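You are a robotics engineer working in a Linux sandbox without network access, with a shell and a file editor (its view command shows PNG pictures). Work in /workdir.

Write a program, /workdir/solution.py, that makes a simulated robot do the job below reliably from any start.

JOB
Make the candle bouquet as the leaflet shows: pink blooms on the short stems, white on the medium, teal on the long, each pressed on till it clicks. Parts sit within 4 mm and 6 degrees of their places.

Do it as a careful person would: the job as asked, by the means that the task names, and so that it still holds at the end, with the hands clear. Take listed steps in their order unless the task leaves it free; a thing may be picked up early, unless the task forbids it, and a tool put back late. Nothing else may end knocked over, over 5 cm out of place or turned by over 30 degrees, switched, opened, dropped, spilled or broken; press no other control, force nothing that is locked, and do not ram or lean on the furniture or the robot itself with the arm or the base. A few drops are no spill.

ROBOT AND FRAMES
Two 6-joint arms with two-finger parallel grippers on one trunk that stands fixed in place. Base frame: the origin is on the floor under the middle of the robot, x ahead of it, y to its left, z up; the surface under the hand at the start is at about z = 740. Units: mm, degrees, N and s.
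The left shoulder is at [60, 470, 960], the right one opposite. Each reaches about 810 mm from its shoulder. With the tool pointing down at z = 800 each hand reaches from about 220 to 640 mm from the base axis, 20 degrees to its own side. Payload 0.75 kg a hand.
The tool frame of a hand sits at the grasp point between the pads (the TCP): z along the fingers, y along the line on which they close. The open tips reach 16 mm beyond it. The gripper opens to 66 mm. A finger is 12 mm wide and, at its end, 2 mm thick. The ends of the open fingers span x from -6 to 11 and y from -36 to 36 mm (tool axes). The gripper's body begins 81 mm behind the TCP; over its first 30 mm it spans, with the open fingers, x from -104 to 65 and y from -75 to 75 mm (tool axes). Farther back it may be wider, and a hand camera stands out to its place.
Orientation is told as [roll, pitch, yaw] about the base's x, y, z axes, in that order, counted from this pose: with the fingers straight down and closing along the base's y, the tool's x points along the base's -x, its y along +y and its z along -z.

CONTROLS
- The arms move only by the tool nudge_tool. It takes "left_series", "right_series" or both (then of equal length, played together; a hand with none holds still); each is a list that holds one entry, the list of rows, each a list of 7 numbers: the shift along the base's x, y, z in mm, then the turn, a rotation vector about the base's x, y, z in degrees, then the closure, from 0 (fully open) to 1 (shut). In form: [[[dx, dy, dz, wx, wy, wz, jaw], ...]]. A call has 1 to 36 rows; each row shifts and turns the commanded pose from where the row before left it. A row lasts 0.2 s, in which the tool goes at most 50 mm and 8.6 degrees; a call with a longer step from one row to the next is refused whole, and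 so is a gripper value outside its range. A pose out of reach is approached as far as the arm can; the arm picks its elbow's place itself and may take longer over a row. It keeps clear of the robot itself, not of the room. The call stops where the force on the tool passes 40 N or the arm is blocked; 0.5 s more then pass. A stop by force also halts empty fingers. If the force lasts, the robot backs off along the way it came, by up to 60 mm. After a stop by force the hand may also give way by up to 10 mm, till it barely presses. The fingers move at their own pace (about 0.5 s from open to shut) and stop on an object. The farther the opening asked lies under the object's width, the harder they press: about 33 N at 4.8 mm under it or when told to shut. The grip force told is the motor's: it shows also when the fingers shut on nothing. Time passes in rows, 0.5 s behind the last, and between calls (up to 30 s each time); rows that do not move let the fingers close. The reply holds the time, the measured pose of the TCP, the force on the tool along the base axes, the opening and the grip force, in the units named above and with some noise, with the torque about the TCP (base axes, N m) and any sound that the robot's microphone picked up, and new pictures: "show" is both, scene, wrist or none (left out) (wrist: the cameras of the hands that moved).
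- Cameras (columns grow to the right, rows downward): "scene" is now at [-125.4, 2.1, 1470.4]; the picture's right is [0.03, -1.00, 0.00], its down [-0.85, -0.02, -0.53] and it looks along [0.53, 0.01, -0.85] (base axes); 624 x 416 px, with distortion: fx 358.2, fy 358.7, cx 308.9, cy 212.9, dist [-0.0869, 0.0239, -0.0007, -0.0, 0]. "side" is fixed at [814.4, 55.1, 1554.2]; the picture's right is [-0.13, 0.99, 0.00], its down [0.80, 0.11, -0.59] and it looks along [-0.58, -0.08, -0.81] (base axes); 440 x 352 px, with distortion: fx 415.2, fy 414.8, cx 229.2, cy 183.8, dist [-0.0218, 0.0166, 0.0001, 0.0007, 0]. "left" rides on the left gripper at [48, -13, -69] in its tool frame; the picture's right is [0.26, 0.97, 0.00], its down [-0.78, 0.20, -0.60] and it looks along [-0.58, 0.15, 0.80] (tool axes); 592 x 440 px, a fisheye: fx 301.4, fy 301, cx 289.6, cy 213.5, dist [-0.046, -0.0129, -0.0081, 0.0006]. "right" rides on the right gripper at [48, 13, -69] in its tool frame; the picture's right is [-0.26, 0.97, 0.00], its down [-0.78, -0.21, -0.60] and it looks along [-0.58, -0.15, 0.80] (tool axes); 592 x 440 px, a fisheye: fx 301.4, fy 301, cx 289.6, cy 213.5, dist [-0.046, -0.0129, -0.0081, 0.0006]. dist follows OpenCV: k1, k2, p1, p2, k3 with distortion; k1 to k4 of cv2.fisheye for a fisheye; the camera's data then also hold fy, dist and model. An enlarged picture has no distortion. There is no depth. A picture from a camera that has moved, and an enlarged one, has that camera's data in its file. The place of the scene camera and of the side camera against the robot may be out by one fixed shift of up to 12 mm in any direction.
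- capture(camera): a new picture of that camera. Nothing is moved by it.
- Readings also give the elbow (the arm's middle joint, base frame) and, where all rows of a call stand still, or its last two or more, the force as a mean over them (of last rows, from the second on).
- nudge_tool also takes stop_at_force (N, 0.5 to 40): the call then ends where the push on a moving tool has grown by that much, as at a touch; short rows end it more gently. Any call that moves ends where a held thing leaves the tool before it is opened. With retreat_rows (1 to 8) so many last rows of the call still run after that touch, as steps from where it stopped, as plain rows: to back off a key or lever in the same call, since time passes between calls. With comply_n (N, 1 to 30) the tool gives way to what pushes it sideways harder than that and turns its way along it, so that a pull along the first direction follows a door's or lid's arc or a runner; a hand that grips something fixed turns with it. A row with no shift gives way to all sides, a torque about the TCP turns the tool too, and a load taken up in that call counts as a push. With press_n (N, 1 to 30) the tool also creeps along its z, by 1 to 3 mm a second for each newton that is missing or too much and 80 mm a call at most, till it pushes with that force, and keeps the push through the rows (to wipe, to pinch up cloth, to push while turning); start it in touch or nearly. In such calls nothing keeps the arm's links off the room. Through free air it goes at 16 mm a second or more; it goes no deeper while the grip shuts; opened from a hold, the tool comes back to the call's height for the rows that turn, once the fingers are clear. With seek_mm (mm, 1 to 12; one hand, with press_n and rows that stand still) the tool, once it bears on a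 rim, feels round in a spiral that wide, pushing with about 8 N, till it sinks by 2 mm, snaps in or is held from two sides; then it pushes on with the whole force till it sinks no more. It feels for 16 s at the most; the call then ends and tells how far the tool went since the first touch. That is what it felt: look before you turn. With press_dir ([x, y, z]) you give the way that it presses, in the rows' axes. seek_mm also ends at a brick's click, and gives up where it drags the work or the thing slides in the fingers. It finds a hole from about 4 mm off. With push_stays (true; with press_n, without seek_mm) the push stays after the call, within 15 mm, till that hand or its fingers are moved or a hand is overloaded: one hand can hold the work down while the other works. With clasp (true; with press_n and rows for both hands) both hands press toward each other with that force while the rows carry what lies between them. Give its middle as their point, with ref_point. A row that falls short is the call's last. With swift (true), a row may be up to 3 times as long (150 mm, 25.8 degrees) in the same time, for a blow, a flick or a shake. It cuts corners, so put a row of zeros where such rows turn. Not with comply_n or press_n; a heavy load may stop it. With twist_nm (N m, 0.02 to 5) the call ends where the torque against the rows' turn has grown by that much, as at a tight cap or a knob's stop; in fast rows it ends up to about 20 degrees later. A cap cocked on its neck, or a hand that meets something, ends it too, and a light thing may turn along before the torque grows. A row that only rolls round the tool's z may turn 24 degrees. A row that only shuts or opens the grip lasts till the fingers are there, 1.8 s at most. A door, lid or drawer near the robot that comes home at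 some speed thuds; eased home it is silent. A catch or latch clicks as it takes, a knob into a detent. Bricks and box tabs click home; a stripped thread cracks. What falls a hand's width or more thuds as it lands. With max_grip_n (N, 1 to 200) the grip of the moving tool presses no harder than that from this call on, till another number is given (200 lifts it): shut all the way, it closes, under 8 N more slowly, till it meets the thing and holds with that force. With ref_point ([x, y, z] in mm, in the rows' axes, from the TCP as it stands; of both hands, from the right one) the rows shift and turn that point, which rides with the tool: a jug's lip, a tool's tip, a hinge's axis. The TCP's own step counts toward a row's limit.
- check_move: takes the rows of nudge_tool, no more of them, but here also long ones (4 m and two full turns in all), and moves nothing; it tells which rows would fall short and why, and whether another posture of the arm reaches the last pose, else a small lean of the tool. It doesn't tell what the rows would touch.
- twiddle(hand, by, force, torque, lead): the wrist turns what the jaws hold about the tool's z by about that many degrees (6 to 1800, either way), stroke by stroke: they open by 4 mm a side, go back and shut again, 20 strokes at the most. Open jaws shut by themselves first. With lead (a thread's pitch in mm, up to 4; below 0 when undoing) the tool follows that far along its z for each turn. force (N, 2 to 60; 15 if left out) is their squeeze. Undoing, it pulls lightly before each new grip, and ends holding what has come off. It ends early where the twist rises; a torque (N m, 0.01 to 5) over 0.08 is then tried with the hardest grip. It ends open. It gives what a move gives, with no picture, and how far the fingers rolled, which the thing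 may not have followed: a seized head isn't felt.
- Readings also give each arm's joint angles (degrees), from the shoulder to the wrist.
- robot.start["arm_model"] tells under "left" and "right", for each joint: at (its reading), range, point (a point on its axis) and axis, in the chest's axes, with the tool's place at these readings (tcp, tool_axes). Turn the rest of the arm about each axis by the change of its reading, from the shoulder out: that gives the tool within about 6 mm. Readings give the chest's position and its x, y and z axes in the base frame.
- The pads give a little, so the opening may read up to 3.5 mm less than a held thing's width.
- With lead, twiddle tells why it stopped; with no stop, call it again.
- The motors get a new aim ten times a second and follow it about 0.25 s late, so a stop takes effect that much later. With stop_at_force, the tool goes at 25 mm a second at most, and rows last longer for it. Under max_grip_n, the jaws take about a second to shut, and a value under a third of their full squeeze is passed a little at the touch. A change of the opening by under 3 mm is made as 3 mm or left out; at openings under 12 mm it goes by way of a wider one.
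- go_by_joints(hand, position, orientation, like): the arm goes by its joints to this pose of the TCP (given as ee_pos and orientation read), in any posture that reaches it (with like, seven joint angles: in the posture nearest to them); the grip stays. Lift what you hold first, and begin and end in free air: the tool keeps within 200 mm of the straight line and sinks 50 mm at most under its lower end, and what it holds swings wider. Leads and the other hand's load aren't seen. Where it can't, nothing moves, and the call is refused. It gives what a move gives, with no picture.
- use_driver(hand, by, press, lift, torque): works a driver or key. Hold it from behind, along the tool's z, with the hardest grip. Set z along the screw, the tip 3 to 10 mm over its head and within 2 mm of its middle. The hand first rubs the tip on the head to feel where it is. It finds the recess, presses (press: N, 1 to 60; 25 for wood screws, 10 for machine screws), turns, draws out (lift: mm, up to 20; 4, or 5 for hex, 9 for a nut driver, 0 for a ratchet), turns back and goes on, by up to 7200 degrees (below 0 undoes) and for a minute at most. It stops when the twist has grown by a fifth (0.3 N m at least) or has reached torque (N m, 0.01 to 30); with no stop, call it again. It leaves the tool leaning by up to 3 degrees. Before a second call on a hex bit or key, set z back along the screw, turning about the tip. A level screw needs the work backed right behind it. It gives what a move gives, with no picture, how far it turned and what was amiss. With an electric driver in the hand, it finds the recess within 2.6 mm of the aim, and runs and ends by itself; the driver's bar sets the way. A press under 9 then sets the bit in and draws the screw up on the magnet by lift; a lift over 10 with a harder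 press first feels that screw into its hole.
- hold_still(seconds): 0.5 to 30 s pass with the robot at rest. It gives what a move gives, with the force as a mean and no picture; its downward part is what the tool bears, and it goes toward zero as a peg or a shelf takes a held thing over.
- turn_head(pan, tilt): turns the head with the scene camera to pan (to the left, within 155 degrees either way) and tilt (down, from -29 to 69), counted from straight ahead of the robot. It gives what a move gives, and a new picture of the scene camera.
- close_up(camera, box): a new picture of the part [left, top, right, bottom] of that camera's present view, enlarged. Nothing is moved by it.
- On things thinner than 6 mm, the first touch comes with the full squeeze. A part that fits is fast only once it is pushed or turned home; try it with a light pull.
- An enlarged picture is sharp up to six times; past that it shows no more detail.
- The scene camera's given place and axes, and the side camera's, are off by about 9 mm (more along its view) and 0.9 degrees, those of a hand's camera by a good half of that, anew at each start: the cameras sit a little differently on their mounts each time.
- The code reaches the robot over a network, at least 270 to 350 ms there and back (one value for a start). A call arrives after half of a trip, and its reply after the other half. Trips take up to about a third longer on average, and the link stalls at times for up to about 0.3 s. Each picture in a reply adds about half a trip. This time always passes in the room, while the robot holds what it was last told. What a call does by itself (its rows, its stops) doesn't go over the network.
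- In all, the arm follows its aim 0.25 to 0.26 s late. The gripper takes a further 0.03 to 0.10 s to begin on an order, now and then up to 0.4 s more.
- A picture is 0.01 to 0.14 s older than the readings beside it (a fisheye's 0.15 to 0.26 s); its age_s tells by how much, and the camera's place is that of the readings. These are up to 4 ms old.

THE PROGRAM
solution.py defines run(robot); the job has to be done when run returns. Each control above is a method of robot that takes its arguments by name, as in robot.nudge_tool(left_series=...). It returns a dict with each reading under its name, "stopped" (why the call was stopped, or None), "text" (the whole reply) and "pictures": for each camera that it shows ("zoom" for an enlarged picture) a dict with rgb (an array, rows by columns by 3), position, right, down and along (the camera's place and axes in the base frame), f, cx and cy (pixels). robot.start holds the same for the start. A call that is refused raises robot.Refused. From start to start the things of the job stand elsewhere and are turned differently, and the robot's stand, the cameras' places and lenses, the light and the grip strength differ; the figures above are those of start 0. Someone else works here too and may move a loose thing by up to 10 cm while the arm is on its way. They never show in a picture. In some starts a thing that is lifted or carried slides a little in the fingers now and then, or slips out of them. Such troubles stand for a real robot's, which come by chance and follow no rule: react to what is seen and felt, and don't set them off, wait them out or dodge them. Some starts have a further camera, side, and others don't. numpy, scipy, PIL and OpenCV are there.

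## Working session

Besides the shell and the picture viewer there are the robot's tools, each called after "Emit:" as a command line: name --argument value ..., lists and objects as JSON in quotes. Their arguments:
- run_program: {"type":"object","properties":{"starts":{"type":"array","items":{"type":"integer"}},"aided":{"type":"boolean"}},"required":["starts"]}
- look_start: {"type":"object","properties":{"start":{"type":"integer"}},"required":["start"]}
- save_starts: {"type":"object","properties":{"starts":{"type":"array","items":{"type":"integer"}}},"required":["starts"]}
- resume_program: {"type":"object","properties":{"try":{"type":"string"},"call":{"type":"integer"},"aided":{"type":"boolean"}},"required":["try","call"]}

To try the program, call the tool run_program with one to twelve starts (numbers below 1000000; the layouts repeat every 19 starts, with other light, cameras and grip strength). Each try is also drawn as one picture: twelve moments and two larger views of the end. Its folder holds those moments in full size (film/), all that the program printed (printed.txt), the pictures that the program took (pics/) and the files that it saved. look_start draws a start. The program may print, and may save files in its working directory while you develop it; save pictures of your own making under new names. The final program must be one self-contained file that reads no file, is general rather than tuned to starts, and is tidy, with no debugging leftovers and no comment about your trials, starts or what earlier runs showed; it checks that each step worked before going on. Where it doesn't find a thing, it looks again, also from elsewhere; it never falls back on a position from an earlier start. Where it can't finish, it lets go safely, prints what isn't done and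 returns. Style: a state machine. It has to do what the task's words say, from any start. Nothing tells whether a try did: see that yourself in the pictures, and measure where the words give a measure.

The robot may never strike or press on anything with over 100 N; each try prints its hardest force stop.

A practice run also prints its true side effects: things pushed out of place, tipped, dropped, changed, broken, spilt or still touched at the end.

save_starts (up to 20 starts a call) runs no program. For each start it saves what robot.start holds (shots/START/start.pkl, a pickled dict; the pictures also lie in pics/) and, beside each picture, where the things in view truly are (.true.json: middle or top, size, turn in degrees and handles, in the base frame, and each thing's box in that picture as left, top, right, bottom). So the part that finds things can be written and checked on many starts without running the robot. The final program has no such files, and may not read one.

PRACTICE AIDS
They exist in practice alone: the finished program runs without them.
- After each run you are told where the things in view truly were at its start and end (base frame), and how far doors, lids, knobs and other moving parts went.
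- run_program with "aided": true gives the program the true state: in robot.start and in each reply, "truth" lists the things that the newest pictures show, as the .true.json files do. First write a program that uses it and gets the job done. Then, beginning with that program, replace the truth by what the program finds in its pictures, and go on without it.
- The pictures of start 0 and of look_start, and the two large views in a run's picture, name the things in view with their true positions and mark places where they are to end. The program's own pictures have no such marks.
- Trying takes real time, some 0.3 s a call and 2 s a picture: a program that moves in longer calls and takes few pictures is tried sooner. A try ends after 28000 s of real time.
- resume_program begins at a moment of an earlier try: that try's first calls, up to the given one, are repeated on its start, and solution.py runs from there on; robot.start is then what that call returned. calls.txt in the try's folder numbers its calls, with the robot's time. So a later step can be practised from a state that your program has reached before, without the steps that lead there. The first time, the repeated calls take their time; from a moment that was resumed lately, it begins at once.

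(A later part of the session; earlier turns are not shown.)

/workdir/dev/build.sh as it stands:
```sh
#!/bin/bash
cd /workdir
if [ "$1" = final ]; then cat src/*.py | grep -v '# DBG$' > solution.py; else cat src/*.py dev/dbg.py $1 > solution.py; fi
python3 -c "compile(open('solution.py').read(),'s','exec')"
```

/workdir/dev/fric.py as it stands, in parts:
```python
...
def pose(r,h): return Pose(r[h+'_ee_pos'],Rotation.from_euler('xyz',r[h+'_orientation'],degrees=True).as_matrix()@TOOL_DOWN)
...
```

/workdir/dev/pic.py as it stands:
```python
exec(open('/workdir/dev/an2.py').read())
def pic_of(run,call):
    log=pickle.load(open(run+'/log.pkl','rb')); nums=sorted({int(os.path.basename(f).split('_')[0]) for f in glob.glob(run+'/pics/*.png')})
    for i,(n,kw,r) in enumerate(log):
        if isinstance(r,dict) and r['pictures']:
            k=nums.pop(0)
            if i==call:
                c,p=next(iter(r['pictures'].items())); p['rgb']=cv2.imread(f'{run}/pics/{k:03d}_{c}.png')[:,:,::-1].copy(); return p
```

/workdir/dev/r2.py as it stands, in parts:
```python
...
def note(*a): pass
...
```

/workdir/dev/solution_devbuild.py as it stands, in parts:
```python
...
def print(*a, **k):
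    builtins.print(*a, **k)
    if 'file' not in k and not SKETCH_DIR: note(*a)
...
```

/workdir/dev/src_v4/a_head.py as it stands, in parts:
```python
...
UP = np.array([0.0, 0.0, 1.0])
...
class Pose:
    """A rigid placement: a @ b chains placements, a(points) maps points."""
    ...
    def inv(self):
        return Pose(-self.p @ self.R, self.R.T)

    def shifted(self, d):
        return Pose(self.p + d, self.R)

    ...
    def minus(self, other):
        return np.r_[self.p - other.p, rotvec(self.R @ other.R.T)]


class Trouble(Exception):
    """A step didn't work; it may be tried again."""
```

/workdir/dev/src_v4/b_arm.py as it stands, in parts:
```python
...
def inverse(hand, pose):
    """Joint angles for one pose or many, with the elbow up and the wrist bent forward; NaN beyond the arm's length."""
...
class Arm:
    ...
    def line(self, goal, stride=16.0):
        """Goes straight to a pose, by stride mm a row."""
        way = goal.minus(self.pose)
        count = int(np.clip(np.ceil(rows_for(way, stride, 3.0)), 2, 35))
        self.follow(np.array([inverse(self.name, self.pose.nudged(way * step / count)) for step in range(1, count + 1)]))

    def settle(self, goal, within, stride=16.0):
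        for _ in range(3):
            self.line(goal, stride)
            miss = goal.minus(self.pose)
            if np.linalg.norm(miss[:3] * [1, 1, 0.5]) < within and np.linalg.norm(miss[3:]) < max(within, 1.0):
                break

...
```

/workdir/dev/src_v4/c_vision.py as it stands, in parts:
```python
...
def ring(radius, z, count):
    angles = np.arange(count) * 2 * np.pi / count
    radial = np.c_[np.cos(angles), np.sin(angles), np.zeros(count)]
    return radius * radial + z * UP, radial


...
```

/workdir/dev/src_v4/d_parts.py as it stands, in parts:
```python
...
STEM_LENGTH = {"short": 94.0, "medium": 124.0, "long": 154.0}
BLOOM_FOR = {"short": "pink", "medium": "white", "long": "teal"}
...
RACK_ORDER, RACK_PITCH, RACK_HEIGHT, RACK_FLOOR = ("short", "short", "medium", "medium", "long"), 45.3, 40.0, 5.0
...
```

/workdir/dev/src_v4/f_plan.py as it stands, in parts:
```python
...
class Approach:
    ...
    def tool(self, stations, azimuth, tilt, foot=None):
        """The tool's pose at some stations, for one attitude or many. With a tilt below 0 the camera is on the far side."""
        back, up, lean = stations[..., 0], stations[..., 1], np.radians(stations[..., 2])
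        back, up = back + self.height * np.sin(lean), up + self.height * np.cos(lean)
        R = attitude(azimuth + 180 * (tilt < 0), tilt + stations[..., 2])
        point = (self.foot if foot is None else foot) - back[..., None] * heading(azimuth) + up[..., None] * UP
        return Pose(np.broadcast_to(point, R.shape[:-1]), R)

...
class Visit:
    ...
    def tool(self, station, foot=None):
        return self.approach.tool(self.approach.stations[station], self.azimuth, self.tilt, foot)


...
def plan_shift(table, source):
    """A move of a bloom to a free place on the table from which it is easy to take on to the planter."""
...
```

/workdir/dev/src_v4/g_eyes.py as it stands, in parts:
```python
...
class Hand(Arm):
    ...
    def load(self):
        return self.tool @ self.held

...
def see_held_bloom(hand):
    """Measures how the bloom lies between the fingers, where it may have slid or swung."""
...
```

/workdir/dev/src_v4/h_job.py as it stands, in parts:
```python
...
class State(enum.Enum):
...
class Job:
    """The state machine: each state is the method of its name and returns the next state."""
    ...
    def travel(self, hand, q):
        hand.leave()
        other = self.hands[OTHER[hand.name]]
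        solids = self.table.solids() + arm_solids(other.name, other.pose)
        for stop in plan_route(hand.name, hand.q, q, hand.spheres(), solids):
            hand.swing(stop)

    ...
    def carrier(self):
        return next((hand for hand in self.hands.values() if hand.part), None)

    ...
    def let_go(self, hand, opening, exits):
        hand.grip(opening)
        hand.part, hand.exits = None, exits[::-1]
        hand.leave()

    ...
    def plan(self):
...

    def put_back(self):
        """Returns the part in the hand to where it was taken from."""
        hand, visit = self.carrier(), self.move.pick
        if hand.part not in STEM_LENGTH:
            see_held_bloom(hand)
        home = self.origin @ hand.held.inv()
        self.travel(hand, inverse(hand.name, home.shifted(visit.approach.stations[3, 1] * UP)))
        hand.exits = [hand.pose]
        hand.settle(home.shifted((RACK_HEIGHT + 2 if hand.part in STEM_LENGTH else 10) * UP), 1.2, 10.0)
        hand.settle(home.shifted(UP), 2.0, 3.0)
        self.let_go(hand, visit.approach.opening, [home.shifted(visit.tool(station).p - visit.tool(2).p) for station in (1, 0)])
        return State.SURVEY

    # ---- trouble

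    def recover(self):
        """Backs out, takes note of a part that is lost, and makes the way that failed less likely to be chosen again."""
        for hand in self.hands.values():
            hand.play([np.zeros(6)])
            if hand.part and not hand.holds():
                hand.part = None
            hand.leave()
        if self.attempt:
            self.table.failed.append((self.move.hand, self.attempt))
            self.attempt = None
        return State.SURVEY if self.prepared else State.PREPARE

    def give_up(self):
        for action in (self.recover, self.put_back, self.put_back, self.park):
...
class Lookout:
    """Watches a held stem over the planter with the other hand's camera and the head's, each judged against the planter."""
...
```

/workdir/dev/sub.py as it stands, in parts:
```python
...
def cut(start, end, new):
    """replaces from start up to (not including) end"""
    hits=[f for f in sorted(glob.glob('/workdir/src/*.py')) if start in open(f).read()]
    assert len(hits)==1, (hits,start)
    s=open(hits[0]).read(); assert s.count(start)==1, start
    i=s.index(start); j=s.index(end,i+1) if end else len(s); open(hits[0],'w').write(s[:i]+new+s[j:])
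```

```bash
cd /workdir && for s in 16 31 35; do echo == $s; awk '/move teal/{f=1} f' runs/022_start$s/notes.txt | grep -v "press\|inspect" | head -34 | cut -c1-170; done | head -120
```

```text
== 16
[405 730s] move teal right ('loose', 0) 0 35.0 103.39 78.77 1.1
[405 730s] == FETCH
[407 740s] bloom [ 0.61 -5.48  3.97 -0.95 -0.53  0.  ] 70 0.95 [0.35 1.3  0.82 0.79 0.74 1.  ]
[407 740s] station 0 seen [433.98  -4.71 734.3 ] planned [434. -10. 740.] miss [ 3.61  7.33  6.4   0.48 -1.42 -0.15] trim [-2.36  2.65  0.51]
[407 740s] station 1 seen [433.98  -4.71 734.3 ] planned [434. -10. 740.] miss [ -1.02  26.79 -33.6    0.48  -1.42  -0.15] trim [-2.36  2.65  0.51]
[410 743s] bloom [ 0.54  0.15 -0.3  -1.27 -0.64 -0.  ] 55 0.74 [0.29 1.1  0.49 0.62 0.56 1.  ]
[410 743s] station 2 seen [433.41  -1.32 736.42] planned [434. -10. 740.] miss [  0.61   5.48 -23.08   0.21  -0.26  -0.03] trim [-2.36  2.65  0.51]
[412 746s] bloom [ 0.33 -2.08  0.3  -0.5  -1.01 -0.  ] 53 0.71 [0.29 1.37 0.33 0.59 0.48 1.  ]
[412 746s] station 2 seen [432.53   1.75 737.5 ] planned [434. -10. 740.] miss [-1.77  3.85  0.8   0.19 -0.18  0.03] trim [-2.36  2.65  0.51]
[415 749s] bloom [ 0.13 -1.09  0.43 -0.02 -0.7  -0.  ] 54 0.73 [0.24 0.87 0.21 0.5  0.5  1.  ]
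[415 749s] station 2 seen [432.5    2.2  737.49] planned [434. -10. 740.] miss [-0.2   0.2   0.09 -0.24  0.28 -0.04] trim [-2.36  2.65  0.51]
[416 751s] width 42.9
[417 754s] == CROWN
[420 759s] top match 1.0
[420 759s] stem [ 4.51 -2.01 -2.24 -1.68 -1.51 -0.01] 97 0.96 [0.57 1.59 0.39 0.62 0.22 1.  ]
[421 759s] bloom [ 0.06 -0.16 -0.3   0.67 -0.89  0.01] 97 0.82 [0.11 0.11 0.05 0.31 0.29 1.  ]
[421 759s] held change [ 4.75 -0.09 -4.87  0.63  4.17 -0.41]
[421 759s] miss 26 [  7.31  22.48 -15.13   2.86  -0.93  -0.43] trim [-3.8   1.29  1.59]
[423 762s] stem [-0.14 -1.64  0.38 -0.44  0.09 -0.  ] 102 0.97 [0.44 1.22 0.24 0.48 0.17 1.  ]
[423 762s] miss 14 [ -0.2    0.66 -12.    -0.84   0.22   0.25] trim [-3.81  0.85  1.6 ]
[425 764s] stem [-0.01  0.47 -0.04  0.04 -0.   -0.  ] 100 0.97 [0.47 1.3  0.21 0.51 0.19 1.  ]
[425 764s] miss 14 [ 0.18  0.71  0.76 -0.02  0.07 -0.15] trim [-3.8   0.89  1.6 ]
[425 764s]    truth above [  0.  -1. 104.] tilts 1 0 world err [-2.29  6.88  2.18]
[426 767s] engaged [-1.08 -0.61  1.54 -0.05  0.1   0.18] [ 0.7 -0.1  2.5]
[432 778s]    reply nudge_tool None snap
[437 785s] bloom [ 0.13 -1.06  0.11 -1.07 -0.58  0.  ] 72 0.96 [0.29 0.65 0.37 0.52 0.52 1.  ]
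[437 785s] seated [-3.16  0.2   0.35]
[437 785s] == SURVEY
[439 791s] planter [-0.01  0.   -0.15  0.05 -0.01  0.01] 126 0.83
[441 791s] survey planter [ 283.44 -101.55] 75.8 rack [306.91  62.32] -2 leaflet (array([576., -72.]), -10) []
[442 791s]    errors [('pl', [-6, 1])]
[442 791s] == PLAN
[442 791s] == INSPECT
[443 791s] The bouquet is finished.
== 31
[397 731s] move teal right ('loose', 0) 0 35.0 67.62 49.67 0.78
[397 731s] == FETCH
[399 739s] bloom [-2.13 -5.29  4.23 -0.47  0.86 -0.  ] 68 0.92 [0.5  1.23 0.84 0.79 0.78 1.  ]
[399 739s] station 0 seen [ 504.25 -101.17  731.8 ] planned [ 522. -114.  740.] miss [-12.96  14.93   1.6   -0.12  -1.2   -0.08] trim [ 0.21  2.07 -0.34]
[401 741s] bloom [-1.64 -2.87  2.57 -1.34  1.12 -0.  ] 71 0.96 [0.46 0.76 0.55 0.7  0.71 1.  ]
[401 741s] station 1 seen [ 502.63 -104.01  734.35] planned [ 522. -114.  740.] miss [  5.03  15.19 -38.45   0.08   0.03  -0.18] trim [ 0.21  2.07 -0.34]
[404 745s] bloom [-1.01 -1.96  0.47 -2.09  2.02 -0.  ] 71 0.95 [0.38 0.6  0.28 0.5  0.53 1.  ]
[404 745s] station 2 seen [ 503.34 -101.91  736.  ] planned [ 522. -114.  740.] miss [  2.14   2.59 -23.2   -0.16  -0.04  -0.3 ] trim [ 0.21  2.07 -0.34]
[407 749s] bloom [-0.27  0.43 -0.44 -0.53  1.06  0.  ] 59 0.81 [0.55 0.98 0.24 0.48 0.51 1.  ]
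[407 749s] station 2 seen [505.71 -97.19 735.83] planned [ 522. -114.  740.] miss [2.11 4.71 0.43 0.17 0.25 0.2 ] trim [ 0.21  2.07 -0.34]
[409 751s] bloom [ 0.31  1.14 -0.61 -1.04  0.26 -0.  ] 58 0.79 [0.43 0.71 0.19 0.47 0.45 1.  ]
[409 751s] station 2 seen [507.36 -94.89 735.19] planned [ 522. -114.  740.] miss [ 2.26  3.11 -0.61  0.36 -0.09 -0.18] trim [ 0.21  2.07 -0.34]
[411 753s] bloom [-0.23  0.03 -0.17 -0.67  0.28  0.  ] 57 0.77 [0.38 0.64 0.16 0.49 0.45 1.  ]
[411 753s] station 2 seen [506.85 -94.52 735.58] planned [ 522. -114.  740.] miss [-0.85 -0.32  0.68 -0.35 -0.22 -0.08] trim [ 0.21  2.07 -0.34]
[412 755s] width 41.7
[413 758s] == CROWN
[417 765s] top match 0.95
[417 765s] stem [-4.35 -6.04  1.17 -1.66  1.23 -0.  ] 92 0.92 [1.08 1.41 0.38 0.55 0.42 1.  ]
[418 765s] bloom [-0.78  0.54 -0.04  2.53 -0.06 -0.02] 96 0.82 [0.09 0.1  0.05 0.29 0.27 1.  ]
[418 765s] held change [ 4.48  0.94 -4.27 -1.34  3.04  0.87]
[418 765s] miss 26 [ 10.21  32.66 -18.32   0.91  -2.65   0.28] trim [ 0.09  0.01 -0.26]
[422 771s] stem [-1.64 -0.73  1.46 -0.08  0.17 -0.  ] 84 0.98 [0.93 0.92 0.24 0.36 0.36 1.  ]
[422 771s] miss 14 [ -3.8    0.79 -12.59  -0.21   0.15  -0.17] trim [ 0.15 -0.16 -0.31]
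[424 773s] stem [-0.46  0.04  0.23 -0.04  0.08 -0.  ] 99 0.96 [0.98 0.92 0.2  0.36 0.39 1.  ]
[424 773s] miss 14 [-0.88  0.47 -0.67 -0.58  0.31  0.  ] trim [ 0.18 -0.25 -0.33]
[424 773s]    truth above [  2.   0. 105.] tilts 1 1 world err [-1.35  8.57 -1.08]
[425 777s] engaged [-0.12 -0.87  2.27 -0.31  0.03  0.05] [1.3 1.9 1.6]
[430 786s]    reply nudge_tool None snap
[435 793s] bloom [-2.27 -2.49  2.58  0.28 -0.32 -0.  ] 70 0.95 [0.49 0.46 0.34 0.53 0.53 1.  ]
[435 793s] seated [-1.27 -5.23  0.92]
[435 793s] == SURVEY
[437 799s] planter [-0.01  0.   -0.21 -0.01 -0.04  0.  ] 128 0.84
[439 799s] survey planter [410.43  24.33] 3.0 rack [315.8 254. ] 0 leaflet (array([597., 117.]), 6) []
[440 799s]    errors [('pl', [7, -6])]
== 35
[416 771s] move teal right ('loose', 0) 0 35.0 103.66 78.7 1.11
[416 771s] == FETCH
[418 781s] bloom [ 0.31 -3.41  2.28 -1.08 -0.62  0.  ] 70 0.95 [0.34 1.05 0.69 0.79 0.77 1.  ]
[418 781s] station 0 seen [434.84  -7.14 735.64] planned [432.  -8. 740.] miss [ 6.36  4.03  7.24  0.3  -1.26 -0.21] trim [-1.92  3.    0.38]
[418 781s] station 1 seen [434.84  -7.14 735.64] planned [432.  -8. 740.] miss [  1.64  23.46 -32.76   0.3   -1.26  -0.21] trim [-1.92  3.    0.38]
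[421 785s] bloom [-0.21  0.37 -0.76 -1.01 -0.67 -0.  ] 54 0.72 [0.32 1.13 0.55 0.7  0.62 1.  ]
[421 785s] station 2 seen [433.89  -2.1  736.27] planned [432.  -8. 740.] miss [  0.09   6.   -24.03  -0.03  -0.29  -0.31] trim [-1.92  3.    0.38]
[423 787s] bloom [ 0.41 -1.72  0.4  -0.11 -0.74 -0.  ] 49 0.66 [0.26 1.   0.26 0.55 0.53 1.  ]
[423 787s] station 2 seen [432.66   1.37 737.35] planned [432.  -8. 740.] miss [-0.84  3.97  1.05  0.02 -0.11  0.12] trim [-1.92  3.    0.38]
[426 791s] bloom [ 0.5  -1.88  0.87 -0.21 -0.86  0.  ] 49 0.66 [0.25 0.84 0.24 0.49 0.53 1.  ]
[426 791s] station 2 seen [433.07   1.07 737.71] planned [432.  -8. 740.] miss [-0.13 -0.73  0.51  0.31 -0.04 -0.08] trim [-1.92  3.    0.38]
[427 793s] width 42.7
[428 796s] == CROWN
[431 802s] top match 1.0
[431 802s] stem [ 1.93 -4.89  1.86 -1.42 -1.11  0.  ] 99 1.0 [0.63 1.58 0.39 0.61 0.25 1.  ]
[432 802s] bloom [ 1.06  0.49  0.05  0.59 -4.65  0.05] 97 0.85 [0.09 0.1  0.05 0.3  0.25 1.  ]
[432 802s] held change [ 5.81 -0.95 -6.88  3.73  3.53 -2.43]
[432 802s] miss 26 [ 10.02  25.21 -16.29   3.66   2.66  -0.29] trim [-3.01  1.83  1.2 ]
[434 805s] stem [-0.12 -1.72  0.5  -0.38  0.01 -0.  ] 89 0.99 [0.48 1.29 0.26 0.5  0.19 1.  ]
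[434 805s] miss 14 [ -0.11  -0.79 -12.53  -0.62   0.2    0.35] trim [-3.08  1.46  1.23]
[436 807s] stem [-0.05  0.41  0.51 -0.21  0.11 -0.  ] 102 0.98 [0.45 1.29 0.22 0.5  0.18 1.  ]
[436 807s] miss 14 [-0.05  1.65  0.07 -0.23 -0.15 -0.01] trim [-3.04  1.23  1.18]
[438 809s] stem [ 0.28  0.53  0.1   0.13 -0.05 -0.  ] 101 0.99 [0.46 1.24 0.22 0.48 0.18 1.  ]
[438 809s] miss 14 [ 0.46 -0.16 -0.02  0.15 -0.03 -0.02] trim [-3.05  1.38  1.2 ]
[438 809s]    truth above [  1.  -3. 104.] tilts 1 1 world err [-1.92  5.64  2.23]
[439 813s] engaged [-0.96 -0.34  2.12 -0.04  0.08 -0.02] [1.  0.1 2.9]
[444 822s]    reply nudge_tool None snap
[449 829s] bloom [ 0.29  0.29 -0.86 -1.89 -0.04 -0.  ] 70 0.96 [0.29 0.71 0.42 0.57 0.55 1.  ]
[449 829s] seated [-1.38  3.82 -0.34]
[449 829s] == SURVEY
[451 835s] planter [-0.13 -2.49  0.16  0.    0.   -0.01] 128 0.84
[453 835s] survey planter [ 283.08 -103.2 ] 77.1 rack [306.8  62. ] 0 leaflet (array([576., -72.]), -10) []
[454 835s]    errors [('pl', [-5, 0])]
[454 835s] == PLAN
```

```bash
cd /workdir && cat dev/sub.py
python3 - <<'EOF'
import sys; sys.path.insert(0,'dev')
from sub import *
cut('''    def put_back(self):''','''    # ---- trouble''','''    def put_back(self):
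        """Returns the part in the hand to where it was taken from."""
        hand, visit = self.carrier(), self.move.pick
        if hand.part not in STEM_LENGTH:
            see_held_bloom(hand)
        home = self.origin @ hand.held.inv()
        self.travel(hand, inverse(hand.name, home.shifted(visit.approach.stations[3, 1] * UP)))
        hand.exits = [hand.pose]
        if hand.part in STEM_LENGTH:
            home = self.feel_into_rack(hand, home)
        else:
            hand.settle(home.shifted(10 * UP), 1.2, 10.0)
        hand.settle(home.shifted(UP), 2.0, 3.0)
        self.let_go(hand, visit.approach.opening, [home.shifted(visit.tool(station).p - visit.tool(2).p) for station in (1, 0)])
        return State.SURVEY

    def feel_into_rack(self, hand, home):
        """Dips the held stem at its slot and round about it till it sinks in, and gives the hand's pose at the slot's bottom."""
        for aside in [np.zeros(3), *ring(4.0, 0, 6)[0]]:
            hand.settle(home.shifted(aside + (RACK_HEIGHT + 2) * UP), 1.2, 10.0)
            dipped = home.shifted(aside + (RACK_HEIGHT - 14) * UP)
            hand.line(dipped, 2.0)
            note("dip", aside, hand.pose.minus(dipped), hand.force)  # DBG
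            if hand.pose.p[2] - dipped.p[2] < 3:
                return Pose([*hand.pose.p[:2], home.p[2]], home.R)
        raise Trouble("the stem doesn't go back into the rack")

''')
EOF
cat > dev/inject.py <<'EOF'


# fault injection: each listed step fails once after reaching the planter, so that the part is put back
FAIL = {('short', 0), ('pink', 0), ('medium', 0), ('long', 0), ('white', 1)}
SHIFT = {'pink', 'teal'}
def count(job):
    p = job.move.part
    return [k for h, k in job.table.planted.items()].count(p) + [BLOOM_FOR[job.table.planted[h]] for h in job.table.crowned].count(p)
def maybe(job):
    key = (job.move.part, count(job))
    if key in FAIL:
        FAIL.remove(key); job.setbacks = 2; job.troubles = 0
        raise Trouble('injected')
_measure = Lookout.measure
def measure(self):
    _measure(self); maybe(self.job)
Lookout.measure = measure
_press = Job.press
def press(self, hand, aim):
    maybe(self); _press(self, hand, aim)
Job.press = press
_needed = Job.needed_shift
def needed(self, plan):
    part, move, _ = plan[0]
    if part in SHIFT and move:
        SHIFT.remove(part)
        s = plan_shift(self.table, move.source); note('injected shift', s and s.place.approach.foot)
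        return s
    return _needed(self, plan)
Job.needed_shift = needed
EOF
dev/build.sh dev/inject.py
```

```text
import glob
def sub(a, b):
    """replaces the one place in src/*.py where a stands"""
    hits=[f for f in sorted(glob.glob('/workdir/src/*.py')) if a in open(f).read()]
    assert len(hits)==1 and open(hits[0]).read().count(a)==1, (hits, a[:80])
    s=open(hits[0]).read(); open(hits[0],'w').write(s.replace(a,b))
def cut(start, end, new):
    """replaces from start up to (not including) end"""
    hits=[f for f in sorted(glob.glob('/workdir/src/*.py')) if start in open(f).read()]
    assert len(hits)==1, (hits,start)
    s=open(hits[0]).read(); assert s.count(start)==1, start
    i=s.index(start); j=s.index(end,i+1) if end else len(s); open(hits[0],'w').write(s[:i]+new+s[j:])
```

Emit:
run_program --starts '[37,38,39]' --aided true

```text
start 37: the program ran to its end; ended at 561 s after 280 calls; force stops 0; side effects: none; picture: runs/027_start37/film.png
truly, at the start (base frame, mm): planter block middle [449.0, 43.0, 770.0], turned 159.0 degrees; short stem middle [310.0, 160.0, 792.0], turned -90.0 degrees; short stem middle [355.0, 160.0, 792.0], turned -90.0 degrees; medium stem middle [399.0, 160.0, 807.0], turned -90.0 degrees; medium stem middle [445.0, 161.0, 807.0], turned -90.0 degrees; long stem middle [492.0, 159.0, 822.0], turned -90.0 degrees; pink bloom candle middle [271.0, 49.0, 753.0], turned 70.0 degrees; pink bloom candle middle [439.0, -317.0, 753.0], turned 119.0 degrees; white bloom candle middle [268.0, -51.0, 753.0], turned -11.0 degrees; white bloom candle middle [292.0, -250.0, 753.0], turned 85.0 degrees; teal bloom candle middle [321.0, -149.0, 753.0], turned 96.0 degrees; bouquet leaflet middle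 [655.0, 5.0, 873.0], turned -89.0 degrees
truly, at the end (base frame, mm): planter block middle [449.0, 43.0, 770.0], turned 159.0 degrees; short stem middle [281.0, 222.0, 745.0], turned -23.0 degrees; short stem middle [470.0, -4.0, 807.0], turned -93.0 degrees; medium stem middle [399.0, 160.0, 807.0], turned -90.0 degrees; medium stem middle [445.0, 161.0, 807.0], turned -90.0 degrees; long stem middle [492.0, 159.0, 822.0], turned -90.0 degrees; pink bloom candle middle [271.0, 49.0, 753.0], turned 70.0 degrees; pink bloom candle middle [439.0, -317.0, 753.0], turned 119.0 degrees; white bloom candle middle [268.0, -51.0, 753.0], turned -11.0 degrees; white bloom candle middle [292.0, -250.0, 753.0], turned 85.0 degrees; teal bloom candle middle [321.0, -149.0, 753.0], turned 96.0 degrees
Trouble: injected
Trouble: a part that is needed isn't seen anywhere
Trouble: a part that is needed isn't seen anywhere
Trouble: a part that is needed isn't seen anywhere
Trouble: a part that is needed isn't seen anywhere
Trouble: a part that is needed isn't seen anywhere
Trouble: a part that is needed isn't seen anywhere
Trouble: a part that is needed isn't seen anywhere
Trouble: a part that is needed isn't seen anywhere
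Trouble: a part that is needed isn't seen anywhere
Not done: short stem, pink bloom, pink bloom, medium stem, medium stem, white bloom, white bloom, long stem, teal bloom
cpu 83 calls 280 time 561.0

start 38: the program ran to its end; ended at 1288 s after 701 calls; force stops 0; side effects: none; picture: runs/027_start38/film.png
truly, at the start (base frame, mm): planter block middle [455.0, 44.0, 770.0], turned 79.0 degrees; short stem middle [310.0, 210.0, 792.0], turned -90.0 degrees; short stem middle [355.0, 210.0, 792.0], turned -90.0 degrees; medium stem middle [399.0, 210.0, 807.0], turned -90.0 degrees; medium stem middle [446.0, 211.0, 807.0], turned -90.0 degrees; long stem middle [492.0, 209.0, 822.0], turned -90.0 degrees; pink bloom candle middle [309.0, -139.0, 753.0], turned 49.0 degrees; pink bloom candle middle [421.0, -117.0, 753.0], turned -10.0 degrees; white bloom candle middle [251.0, 25.0, 753.0], turned 3.0 degrees; white bloom candle middle [506.0, -233.0, 753.0], turned -73.0 degrees; teal bloom candle middle [316.0, -26.0, 753.0], turned 175.0 degrees; bouquet leaflet middle [665.0, -27.0, 873.0], turned -91.0 degrees
truly, at the end (base frame, mm): planter block middle [455.0, 44.0, 770.0], turned 79.0 degrees; short stem middle [497.0, 73.0, 807.0], turned -82.0 degrees; short stem middle [412.0, 16.0, 807.0], turned -98.0 degrees; medium stem middle [482.0, 2.0, 822.0], turned -64.0 degrees; medium stem middle [426.0, 86.0, 822.0], turned -96.0 degrees; long stem middle [491.0, 208.0, 822.0], turned -90.0 degrees; pink bloom candle middle [411.0, 16.0, 858.0], turned 67.0 degrees; pink bloom candle middle [496.0, 73.0, 858.0], turned 26.0 degrees; white bloom candle middle [480.0, 1.0, 888.0], turned 74.0 degrees; white bloom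 candle middle [424.0, 85.0, 888.0], turned -10.0 degrees; teal bloom candle middle [316.0, -26.0, 753.0], turned 175.0 degrees
Trouble: injected
Trouble: injected
Trouble: injected
Trouble: injected
Trouble: injected
Trouble: a part that is needed isn't seen anywhere
Trouble: a part that is needed isn't seen anywhere
Trouble: a part that is needed isn't seen anywhere
Trouble: a part that is needed isn't seen anywhere
Trouble: a part that is needed isn't seen anywhere
Trouble: a part that is needed isn't seen anywhere
Not done: long stem, teal bloom
cpu 120 calls 701 time 1287.4

start 39: the program ran to its end; ended at 1410 s after 746 calls; force stops 1, the hardest at 40 N; side effects: none; picture: runs/027_start39/film.png
truly, at the start (base frame, mm): planter block middle [433.0, -36.0, 770.0], turned -71.0 degrees; short stem middle [310.0, 110.0, 792.0], turned -90.0 degrees; short stem middle [355.0, 110.0, 792.0], turned -90.0 degrees; medium stem middle [399.0, 110.0, 807.0], turned -90.0 degrees; medium stem middle [446.0, 111.0, 807.0], turned -90.0 degrees; long stem middle [492.0, 109.0, 822.0], turned -90.0 degrees; pink bloom candle middle [288.0, 57.0, 753.0], turned 89.0 degrees; pink bloom candle middle [316.0, -294.0, 753.0], turned -59.0 degrees; white bloom candle middle [315.0, -380.0, 753.0], turned 61.0 degrees; white bloom candle middle [492.0, -243.0, 753.0], turned 107.0 degrees; teal bloom candle middle [338.0, -189.0, 753.0], turned -82.0 degrees; bouquet leaflet middle [708.0, -82.0, 873.0], turned -74.0 degrees
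truly, at the end (base frame, mm): planter block middle [433.0, -36.0, 770.0], turned -71.0 degrees; short stem middle [479.0, -58.0, 807.0], turned -67.0 degrees; short stem middle [388.0, -14.0, 807.0], turned -65.0 degrees; medium stem middle [410.0, -82.0, 822.0], turned -64.0 degrees; medium stem middle [457.0, 10.0, 822.0], turned -78.0 degrees; long stem middle [433.0, -37.0, 837.0], turned -108.0 degrees; pink bloom candle middle [477.0, -59.0, 858.0], turned 48.0 degrees; pink bloom candle middle [388.0, -16.0, 858.0], turned -6.0 degrees; white bloom candle middle [409.0, -83.0, 888.0], turned 149.0 degrees; white bloom candle middle [459.0, 11.0, 888.0], turned 164.0 degrees; teal bloom candle middle [433.0, -39.0, 918.0], turned -52.0 degrees
Trouble: injected
Trouble: injected
Trouble: injected
Trouble: the right arm's move ended early: stopped in row 7 (right hand): the force on the tool passed its limit at 40 N (the readings are from after the stop); the commanded pose is now the measured one
Trouble: injected
Trouble: injected
The bouquet is finished.
cpu 127 calls 746 time 1405.6
```

```bash
cd /workdir; for s in 37 38 39; do echo == $s; grep -n "dip \|== PUT_BACK\|== SET_DOWN\|Trouble\|lower \|injected shift\|\] move " runs/027_start$s/notes.txt | cut -c1-170 | head -60; done
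```

```text
== 37
18:[25 49s] move short right ('slot', 0) 1 40.0 53.4 71.58 1.67
44:[44 106s] Trouble: injected
51:[52 122s] == PUT_BACK
52:[57 141s] dip [0. 0. 0.] [ 0.5  -2.7  -1.9  -0.38 -0.02 -0.19] [-0.9 -4.9  4.6]
58:[71 161s] move short left ('slot', 1) 3 40.0 -76.32 -79.07 1.08
105:[126 282s] Trouble: a part that is needed isn't seen anywhere
113:[145 315s] Trouble: a part that is needed isn't seen anywhere
121:[164 351s] Trouble: a part that is needed isn't seen anywhere
129:[183 386s] Trouble: a part that is needed isn't seen anywhere
137:[202 419s] Trouble: a part that is needed isn't seen anywhere
145:[221 454s] Trouble: a part that is needed isn't seen anywhere
153:[240 489s] Trouble: a part that is needed isn't seen anywhere
161:[259 522s] Trouble: a part that is needed isn't seen anywhere
169:[278 558s] Trouble: a part that is needed isn't seen anywhere
== 38
18:[25 47s] move short left ('slot', 0) 2 40.0 -75.59 -81.8 1.8
35:[40 97s] Trouble: injected
42:[48 112s] == PUT_BACK
43:[51 126s] dip [0. 0. 0.] [-1.8  -0.2   0.2  -0.27 -0.15  0.17] [ 0.6 -1.2  2.9]
49:[63 141s] move short left ('slot', 0) 4 40.0 -75.59 -66.88 1.01
99:[103 229s] move short left ('slot', 1) 2 40.0 -70.83 -81.79 1.81
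149:[142 303s] injected shift [ 290. -180.  740.]
150:[142 303s] move pink right ('loose', 2) None 45.0 78.73 86.58 1.31
160:[152 331s] == SET_DOWN
161:[155 336s] lower [ 291.9 -176.9  779.3] 0.9 [-3.3 -2.4  3.5]
162:[156 337s] lower [ 290.6 -177.4  776.6] 0.84 [1.4 0.8 2.4]
163:[157 339s] lower [ 291.6 -177.1  774. ] 0.9 [-2.2 -1.6  2.5]
164:[158 340s] lower [ 292.1 -177.4  772. ] 1.54 [-2.3 -2.2  3.3]
165:[159 342s] lower [ 290.1 -176.4  769. ] 0.93 [-2.6 -1.8  3.1]
166:[160 343s] lower [ 290.7 -177.1  766.8] 1.36 [-2.1 -1.4  3.6]
167:[161 345s] lower [ 292.2 -175.9  766. ] 3.01 [-4.9 -3.8  9.6]
168:[162 346s] lower [ 292.8 -175.6  766. ] 4.81 [ 0.  -1.6 10.6]
174:[170 359s] move pink left ('loose', 1) 4 40.0 -85.55 -61.88 0.79
198:[195 406s] Trouble: injected
205:[204 417s] == PUT_BACK
213:[218 446s] move pink right ('loose', 0) 4 45.0 14.84 51.28 1.19
249:[255 511s] move pink left ('loose', 0) 2 40.0 -85.55 -76.8 0.82
287:[296 579s] move medium left ('slot', 2) 1 35.0 -71.84 -70.78 0.28
304:[312 617s] Trouble: injected
311:[320 632s] == PUT_BACK
312:[323 645s] dip [0. 0. 0.] [ 0.3  -0.    0.5  -0.28 -0.42  0.05] [1.9 0.1 1.7]
318:[335 658s] move medium left ('slot', 2) 3 30.0 -66.84 -42.6 0.47
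386:[386 746s] move medium left ('slot', 3) 1 35.0 -63.47 -70.77 0.26
438:[427 816s] move white right ('loose', 0) 1 40.0 -6.3 56.81 0.83
475:[467 884s] move white right ('loose', 0) 3 40.0 114.07 48.4 0.96
498:[489 927s] Trouble: injected
505:[498 938s] == PUT_BACK
513:[511 966s] move white left ('loose', 0) 3 35.0 -118.73 -47.62 1.03
548:[551 1036s] move long left ('slot', 4) 0 35.0 -55.61 -56.8 1.69
568:[574 1079s] Trouble: injected
575:[583 1094s] == PUT_BACK
576:[587 1107s] dip [0. 0. 0.] [-0.4  -0.4   0.4  -0.18  0.07 -0.22] [ 2.  -0.9  2.8]
583:[609 1145s] Trouble: a part that is needed isn't seen anywhere
591:[627 1173s] Trouble: a part that is needed isn't seen anywhere
599:[645 1202s] Trouble: a part that is needed isn't seen anywhere
607:[663 1228s] Trouble: a part that is needed isn't seen anywhere
615:[681 1256s] Trouble: a part that is needed isn't seen anywhere
623:[699 1284s] Trouble: a part that is needed isn't seen anywhere
== 39
18:[25 50s] move short right ('slot', 0) 2 35.0 51.81 79.5 1.74
36:[45 109s] Trouble: injected
43:[53 123s] == PUT_BACK
44:[59 142s] dip [0. 0. 0.] [ 0.3  -1.2   0.1  -0.18 -0.06  0.08] [1.2 0.5 2.8]
50:[72 160s] move short right ('slot', 0) 4 35.0 51.81 69.73 0.99
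101:[115 257s] move short right ('slot', 1) 2 35.0 53.15 79.5 1.72
146:[158 339s] injected shift [270. -60. 740.]
147:[158 339s] move pink right ('loose', 2) None 40.0 74.9 97.88 1.46
157:[168 367s] == SET_DOWN
158:[172 376s] lower [270.8 -60.4 773.8] 0.5 [-2.4 -2.8  2.7]
159:[173 377s] lower [270.6 -60.9 770.5] 0.3 [-3.  -3.6  3.1]
160:[174 379s] lower [270.9 -60.9 767.7] 0.38 [-2.  -3.2  3.2]
161:[175 380s] lower [270.2 -61.3 764.3] 0.23 [-3.  -3.8  4.3]
162:[176 382s] lower [270.7 -60.  764.5] 3.34 [-3.8 -4.7  6.5]
163:[177 383s] lower [271.7 -58.8 764.4] 4.9 [-3.9 -7.3 11.1]
169:[185 396s] move pink left ('loose', 2) 4 40.0 -97.94 -51.31 0.81
192:[207 441s] Trouble: injected
199:[216 452s] == PUT_BACK
207:[229 481s] move pink right ('loose', 1) 4 30.0 86.72 44.72 0.88
242:[267 548s] move pink left ('loose', 2) 2 35.0 -97.67 -65.68 0.8
280:[307 618s] move medium right ('slot', 2) 3 40.0 49.72 78.06 0.16
302:[332 671s] Trouble: injected
309:[340 686s] == PUT_BACK
310:[345 704s] dip [0. 0. 0.] [-1.3  -2.    0.4  -0.09 -0.11 -0.04] [1.7 2.6 2.3]
316:[357 719s] move medium left ('slot', 3) 1 35.0 -67.79 -59.06 0.16
374:[409 802s] move medium right ('slot', 2) 3 40.0 49.72 78.06 0.16
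386:[421 833s] Trouble: the right arm's move ended early: stopped in row 7 (right hand): the force on the tool passed its limit at 40 N (the readings are from after the s
432:[458 896s] move white right ('loose', 1) 1 40.0 -6.76 45.7 0.83
470:[501 969s] move white right ('loose', 0) 3 35.0 65.16 33.06 0.96
493:[525 1014s] Trouble: injected
500:[534 1025s] == PUT_BACK
508:[548 1054s] move white right ('loose', 0) 3 35.0 -25.51 63.06 1.66
543:[582 1115s] move long left ('slot', 4) 0 35.0 -59.64 -33.34 2.16
563:[604 1159s] Trouble: injected
570:[613 1176s] == PUT_BACK
571:[618 1191s] dip [0. 0. 0.] [ 0.7  -0.9   0.1   0.17 -0.09  0.02] [ 0.4 -0.3  2.7]
577:[629 1204s] move long left ('slot', 4) 0 35.0 -59.64 -78.34 2.87
630:[675 1281s] injected shift [ 290. -120.  740.]
631:[675 1281s] move teal right ('loose', 0) None 45.0 70.41 86.69 1.37
643:[688 1310s] == SET_DOWN
644:[691 1316s] lower [ 290.7 -119.8  773.4] 0.0 [-1.8 -3.1  4. ]
645:[692 1317s] lower [ 290.3 -119.7  769.2] 0.0 [-2.7 -3.1  2.6]
646:[693 1318s] lower [ 290.5 -120.2  765.5] 0.0 [-2.1 -3.1  3.9]
647:[694 1320s] lower [ 290.9 -119.7  761.9] 0.0 [-3.  -1.7  3.2]
648:[695 1321s] lower [ 292.  -118.6  761.7] 2.8 [-4.  -3.2  8.2]
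649:[696 1323s] lower [ 292.3 -118.1  761.6] 4.58 [ 0.2 -0.4  9.4]
655:[705 1339s] move teal left ('loose', 0) 0 30.0 -68.06 -53.34 0.77
```

```bash
cd /workdir && sed -n 18,57p runs/027_start37/notes.txt | cut -c1-170; echo; sed -n 374,390p runs/027_start39/notes.txt | cut -c1-200; sed -n 576,584p runs/027_start38/notes.txt | cut -c1-170; sed -n 588,600p runs/027_start38/calls.txt; ls runs/027_start38/pics | sed -n '/59[0-9]_/p'; cat dev/show.py
```

```text
[25 49s] move short right ('slot', 0) 1 40.0 53.4 71.58 1.67
[25 49s] == FETCH
[27 75s] rack shift [ 6. 18.  0.] 2.85
[27 75s] stem [ 1.34 -2.25  0.35  2.62 -3.45  0.  ] 104 1.0 [1.81 2.12 0.53 1.29 1.1  1.  ]
[27 75s] station 0 seen [310.31 171.56 740.36] planned [309.8 161.  745. ] miss [ 6.5  14.12  8.96  3.96 -3.33 -0.54] trim [-4.05  2.02  1.39]
[29 78s] stem [-4.31 -4.72  3.03 -0.29  0.14  0.  ] 103 1.0 [0.69 0.79 0.21 0.51 0.45 1.  ]
[29 78s] station 1 seen [306.73 167.65 744.51] planned [309.8 161.  745. ] miss [  7.83  16.18 -45.59  -0.23  -0.22   0.04] trim [-4.1   1.7   1.44]
[33 84s] stem [-0.1   0.18 -0.38 -0.63  0.5   0.  ] 107 1.0 [0.68 0.72 0.06 0.48 0.46 1.  ]
[33 84s] station 2 seen [308.2  167.92 745.28] planned [309.8 161.  745. ] miss [ 15.7   20.82 -12.12  -0.48   0.48   0.07] trim [-4.07  0.9   1.46]
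[35 87s] stem [-0.22 -0.73  0.19 -0.6   0.49  0.  ] 107 0.94 [0.46 0.43 0.03 0.27 0.29 1.  ]
[35 87s] station 2 seen [309.87 166.41 745.11] planned [309.8 161.  745. ] miss [ 2.17 -0.69 -0.09 -0.51  0.39 -0.26] trim [-4.03  0.13  1.46]
[37 89s] stem [-0.3  -0.3  -0.08 -0.25  0.29  0.  ] 116 0.97 [0.45 0.43 0.02 0.27 0.28 1.  ]
[37 89s] station 2 seen [309.87 166.38 745.03] planned [309.8 161.  745. ] miss [-0.13 -0.72  0.13 -0.09  0.59  0.2 ] trim [-3.96 -0.25  1.42]
[38 92s] width 5.8
[39 95s] == PLANT
[43 106s] planter [ 0.04  0.01 -0.17 -0.02 -0.01  0.01] 202 0.83
[44 106s] planter [-0.26 -3.01 -1.59  1.19 -0.78 -1.82] 152 0.71
[44 106s] stem [ 0.35 -0.94 -2.39  1.56 -1.53 -0.01] 102 0.76 [0.09 0.12 0.13 0.42 0.22 1.  ]
[44 106s] stem [-0.65 -1.79  0.38 -6.93  1.31  0.  ] 105 0.78 [0.09 0.12 0.13 0.44 0.25 1.  ]
[44 106s] stem [ 1.35  1.94 -2.66  9.53 -4.43  0.01] 96 0.71 [0.09 0.12 0.13 0.47 0.23 1.  ]
[44 106s] stem [-1.69 -1.31 -1.9  -1.08  5.78  0.13] 81 0.6 [0.11 0.28 0.17 3.21 0.59 1.  ]
[44 106s] stem [ 2.4   1.57 -4.93  6.02 -8.5  -0.03] 66 0.48 [0.09 0.3  0.21 2.53 0.35 1.  ]
[44 106s] stem [-0.75 -1.54 -2.29 -1.01 10.57  0.38] 72 0.53 [0.11 0.28 0.18 3.33 0.75 0.99]
[44 106s] stem [ 0.49 -0.08  0.64  0.17 -0.82  0.02] 24 0.18 [0.19 0.35 0.29 3.43 2.72 1.  ]
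[44 106s] drift [ 4.75 -6.58  5.48] share 0.76 trim [-3.21 -2.22  0.88]
[44 106s]    stem error [0.54 0.19 0.27] tilt 6.04 6
[44 106s] Trouble: injected
[44 106s] == RECOVER
[46 111s] == SURVEY
[49 122s] planter [-0.05 -0.01 -0.14 -0.02 -0.03 -0.  ] 196 0.81
[51 122s] survey planter [449.87  42.78] 69.2 rack [309.8 161. ] 0 leaflet (array([562.,   5.]), 0) [('p', 438, -316), ('p', 272, 50), ('t', 320, -148), ('w', 268, -50), 
[52 122s]    errors [('pl', [1, 0]), ('lo', [-1, 2]), ('pi', [-1, 1]), ('pi', [1, 1]), ('te', [-1, 1]), ('wh', [0, 1]), ('wh', [-2, 2])]
[52 122s] == PLAN
[52 122s] == PUT_BACK
[57 141s] dip [0. 0. 0.] [ 0.5  -2.7  -1.9  -0.38 -0.02 -0.19] [-0.9 -4.9  4.6]
[63 153s] == SURVEY
[65 161s] planter [ 0.03  0.   -0.17 -0.02 -0.03  0.  ] 198 0.82
[67 161s] survey planter [449.9   42.78] 69.2 rack [309.8 161. ] 0 leaflet (array([562.,   5.]), 0) [('p', 438, -316), ('p', 272, 50), ('w', 268, -50), ('t', 320, -148), 
[68 161s]    errors [('pl', [1, 0]), ('lo', [-1, 2]), ('pi', [-1, 1]), ('pi', [1, 1]), ('wh', [0, 1]), ('te', [-1, 1]), ('wh', [-2, 2])]
[71 161s] == PLAN

[409 802s] move medium right ('slot', 2) 3 40.0 49.72 78.06 0.16
[409 802s] == FETCH
[412 816s] rack shift [-10.   0.   5.] 2.44
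[412 816s] stem [ 6.5  11.44 -0.7   4.32 -1.32  0.  ] 141 1.0 [1.82 1.79 0.5  0.88 0.9  1.  ]
[412 816s] station 0 seen [393.34 112.78 745.4 ] planned [400.4 113.  745. ] miss [-7.99 -0.37 -1.4   4.33 -1.34  0.34] trim [ 0.49  5.37 -0.44]
[412 816s] station 1 seen [393.34 112.78 745.4 ] planned [400.4 113.  745. ] miss [  7.53  17.94 -52.4    4.33  -1.34   0.34] trim [ 0.49  5.37 -0.44]
[415 822s] stem [ 0.52  0.4   0.49 -0.09  0.21  0.  ] 138 0.97 [0.97 0.87 0.06 0.47 0.52 1.  ]
[415 822s] station 2 seen [394.22 113.95 749.1 ] planned [400.4 113.  745. ] miss [ 17.32  21.85 -10.1    0.2   -0.01  -0.01] trim [ 0.57  5.16 -0.51]
[419 828s] stem [ 2.04  0.66 -0.32  0.05 -0.36  0.  ] 138 0.99 [0.88 0.68 0.06 0.35 0.45 1.  ]
[419 828s] station 2 seen [396.   114.15 751.74] planned [400.4 113.  745. ] miss [ 0.9  -0.65  1.34  0.1  -0.24 -0.31] trim [ 0.38  5.43 -0.34]
[420 831s] width 5.9
[421 833s]    reply nudge_tool stopped in row 7 (right hand): the force on the tool passed its limit at 40 N (the readings are from after the stop); the commanded pose is now the measured one None
[421 833s] Trouble: the right arm's move ended early: stopped in row 7 (right hand): the force on the tool passed its limit at 40 N (the readings are from after the stop); the commanded pose is now th
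[421 833s] == RECOVER
[423 835s] == SURVEY
[426 845s] planter [-0.04  0.01 -0.36 -0.03 -0.05 -0.  ] 165 0.78
[428 845s] survey planter [433.96 -32.26] 19.5 rack [309.8 113. ] 0 leaflet (array([ 618., -100.]), 15) [('w', 316, -376), ('w', 492, -238), ('t', 340, -186)]
[587 1107s] dip [0. 0. 0.] [-0.4  -0.4   0.4  -0.18  0.07 -0.22] [ 2.  -0.9  2.8]
[591 1116s] == SURVEY
[593 1120s] planter [ 0.09 -2.5   0.35  0.2  -0.02  0.  ] 105 0.81
[595 1120s] survey planter [455.28  49.1 ] 78.1 rack [309.8 215. ] 0 leaflet (array([569., -23.]), -2) [('t', 316, -18)]
[596 1120s]    errors [('pl', [0, 5]), ('te', [0, 8])]
[598 1120s] == PLAN
[598 1120s] == SEARCH
[609 1145s] Trouble: a part that is needed isn't seen anywhere
[609 1145s] == RECOVER
588 1110.0 s nudge_tool
589 1111.5 s nudge_tool
590 1113.3 s nudge_tool
591 1115.5 s nudge_tool
592 1119.8 s nudge_tool
593 1120.1 s close_up
594 1120.7 s close_up
595 1121.2 s close_up
596 1122.8 s capture
597 1123.2 s close_up
598 1123.7 s close_up
599 1128.5 s nudge_tool
600 1128.8 s capture
590_zoom.json
590_zoom.png
592_zoom.json
592_zoom.png
593_zoom.json
593_zoom.png
594_zoom.json
594_zoom.png
595_scene.json
595_scene.png
598_left.json
598_left.png
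"""show.py RUN cols scale call...: montage of the pictures of these calls"""
exec(open('/workdir/dev/pic.py').read())
run,cols,scale=sys.argv[1],int(sys.argv[2]),float(sys.argv[3]); fs=[]
if os.path.exists('/tmp/m.png'): os.remove('/tmp/m.png')
for c in sys.argv[4:]:
    c=int(c)
    while pic_of(run,c) is None: c-=1
    f=f'/tmp/c{c}.png'; cv2.imwrite(f,(255*(pic_of(run,int(c))['rgb'][:,:,::-1]/255.)**.8).astype(np.uint8)); fs.append(f)
montage(fs,'/tmp/m.png',cols,scale)
```

```bash
cd /workdir && sed -n 592,598p runs/027_start38/calls.txt; python3 dev/show.py runs/027_start38 2 1 596 597; cp /tmp/m.png /tmp/a.png; python3 - <<'EOF'
import pickle,numpy as np
np.set_printoptions(precision=1,suppress=True,linewidth=200)
L=pickle.load(open('runs/027_start39/log.pkl','rb'))
for i in range(418,426):
    n,kw,r=L[i]
    if n=='nudge_tool':
        rows=np.array(kw['right_series'][0]) if 'right_series' in kw else None
        print(i,n,rows.shape,rows[:,:6].sum(0),r['right_ee_pos'],r['right_orientation'],r['right_force'],r['right_torque'],r['right_grip_width'],r.get('heard'))
        if i==421: print(rows, r['text'][:600])
    for t in r.get('truth') or []:
        if t['name']=='medium stem': print('    ',i,t['centre'],t['tilt'])
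L=pickle.load(open('runs/027_start37/log.pkl','rb'))
for i in list(range(36,40))+list(range(53,64)):
    n,kw,r=L[i]
    if n=='nudge_tool':
        print(i,r['right_ee_pos'],r['right_orientation'],r['right_force'],r['right_joint angles'],r['right_grip_width'],r.get('heard'),[(t['centre'],t['tilt']) for t in r.get('truth') or [] if t['name']=='short stem'])
EOF
```

```text
592 1119.8 s nudge_tool
593 1120.1 s close_up
594 1120.7 s close_up
595 1121.2 s close_up
596 1122.8 s capture
597 1123.2 s close_up
598 1123.7 s close_up
418 nudge_tool (3, 7) [-0.6  1.5 18.8  1.3 -1.   0.5] [395.1, 114.8, 840.4] [0.9, -45.2, 49.4] [2.8, 6.5, -3.8] [-0.1, -0.03, -0.01] 25.9 None
     418 [398.0, 108.0, 807.0] 3
     418 [455.0, 11.0, 822.0] 1
     419 [398.0, 108.0, 807.0] 3
     419 [455.0, 11.0, 822.0] 1
420 nudge_tool (2, 7) [0. 0. 0. 0. 0. 0.] [395.8, 115.7, 841.8] [0.8, -45.6, 49.5] [3.6, 5.0, -0.7] [0.11, -0.02, 0.0] 5.9 None
     420 [398.0, 108.0, 807.0] 3
     420 [455.0, 11.0, 822.0] 1
421 nudge_tool (7, 7) [ 0.7  1.5 65.1  0.5  0.  -0.2] [392.8, 111.0, 843.8] [0.2, -41.3, 49.6] [1.4, 2.7, -2.1] [-0.14, 0.18, -0.09] 6.6 None
[[ 1.3  2.4 15.1  0.5 -0.  -0.3  1. ]
 [-0.1 -0.2 10.   0.   0.   0.   1. ]
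 [-0.1 -0.2 10.   0.   0.   0.   1. ]
 [-0.1 -0.2 10.   0.   0.   0.   1. ]
 [-0.1 -0.2 10.   0.   0.   0.   1. ]
 [-0.1 -0.2 10.   0.   0.   0.   1. ]
 [ 0.   0.   0.   0.   0.   0.   1. ]] time_s: 833.2
left_ee_pos: [301.7, 398.0, 1057.1]
left_orientation: [0.3, -0.8, -20.0]
left_force: [0.4, -0.3, -0.1]
left_torque: [-0.08, -0.07, 0.0]
left_grip_width: 17.8
left_gripper_force: 0.1
left_joint angles: [16.7, -20.8, 0.0, 111.7, -0.2, 88.3, -3.3]
left_elbow: [10.8, 484.9, 1262.0]
right_ee_pos: [392.8, 111.0, 843.8]
right_orientation: [0.2, -41.3, 49.6]
right_force: [1.4, 2.7, -2.1]
right_torque: [-0.14, 0.18, -0.09]
right_grip_width: 6.6
right_gripper_force: 19.7
right_joint angles: [62.7, 48.8, 0.0, 64.5, -18.6, 27.4, 26.5]
right_elbow: [182.1, -235.0, 1113.1]
right joints allow a
     421 [398.0, 108.0, 807.0] 3
     421 [455.0, 11.0, 822.0] 1Traceback (most recent call last):
  File "<stdin>", line 8, in <module>
AttributeError: 'NoneType' object has no attribute 'shape'
```

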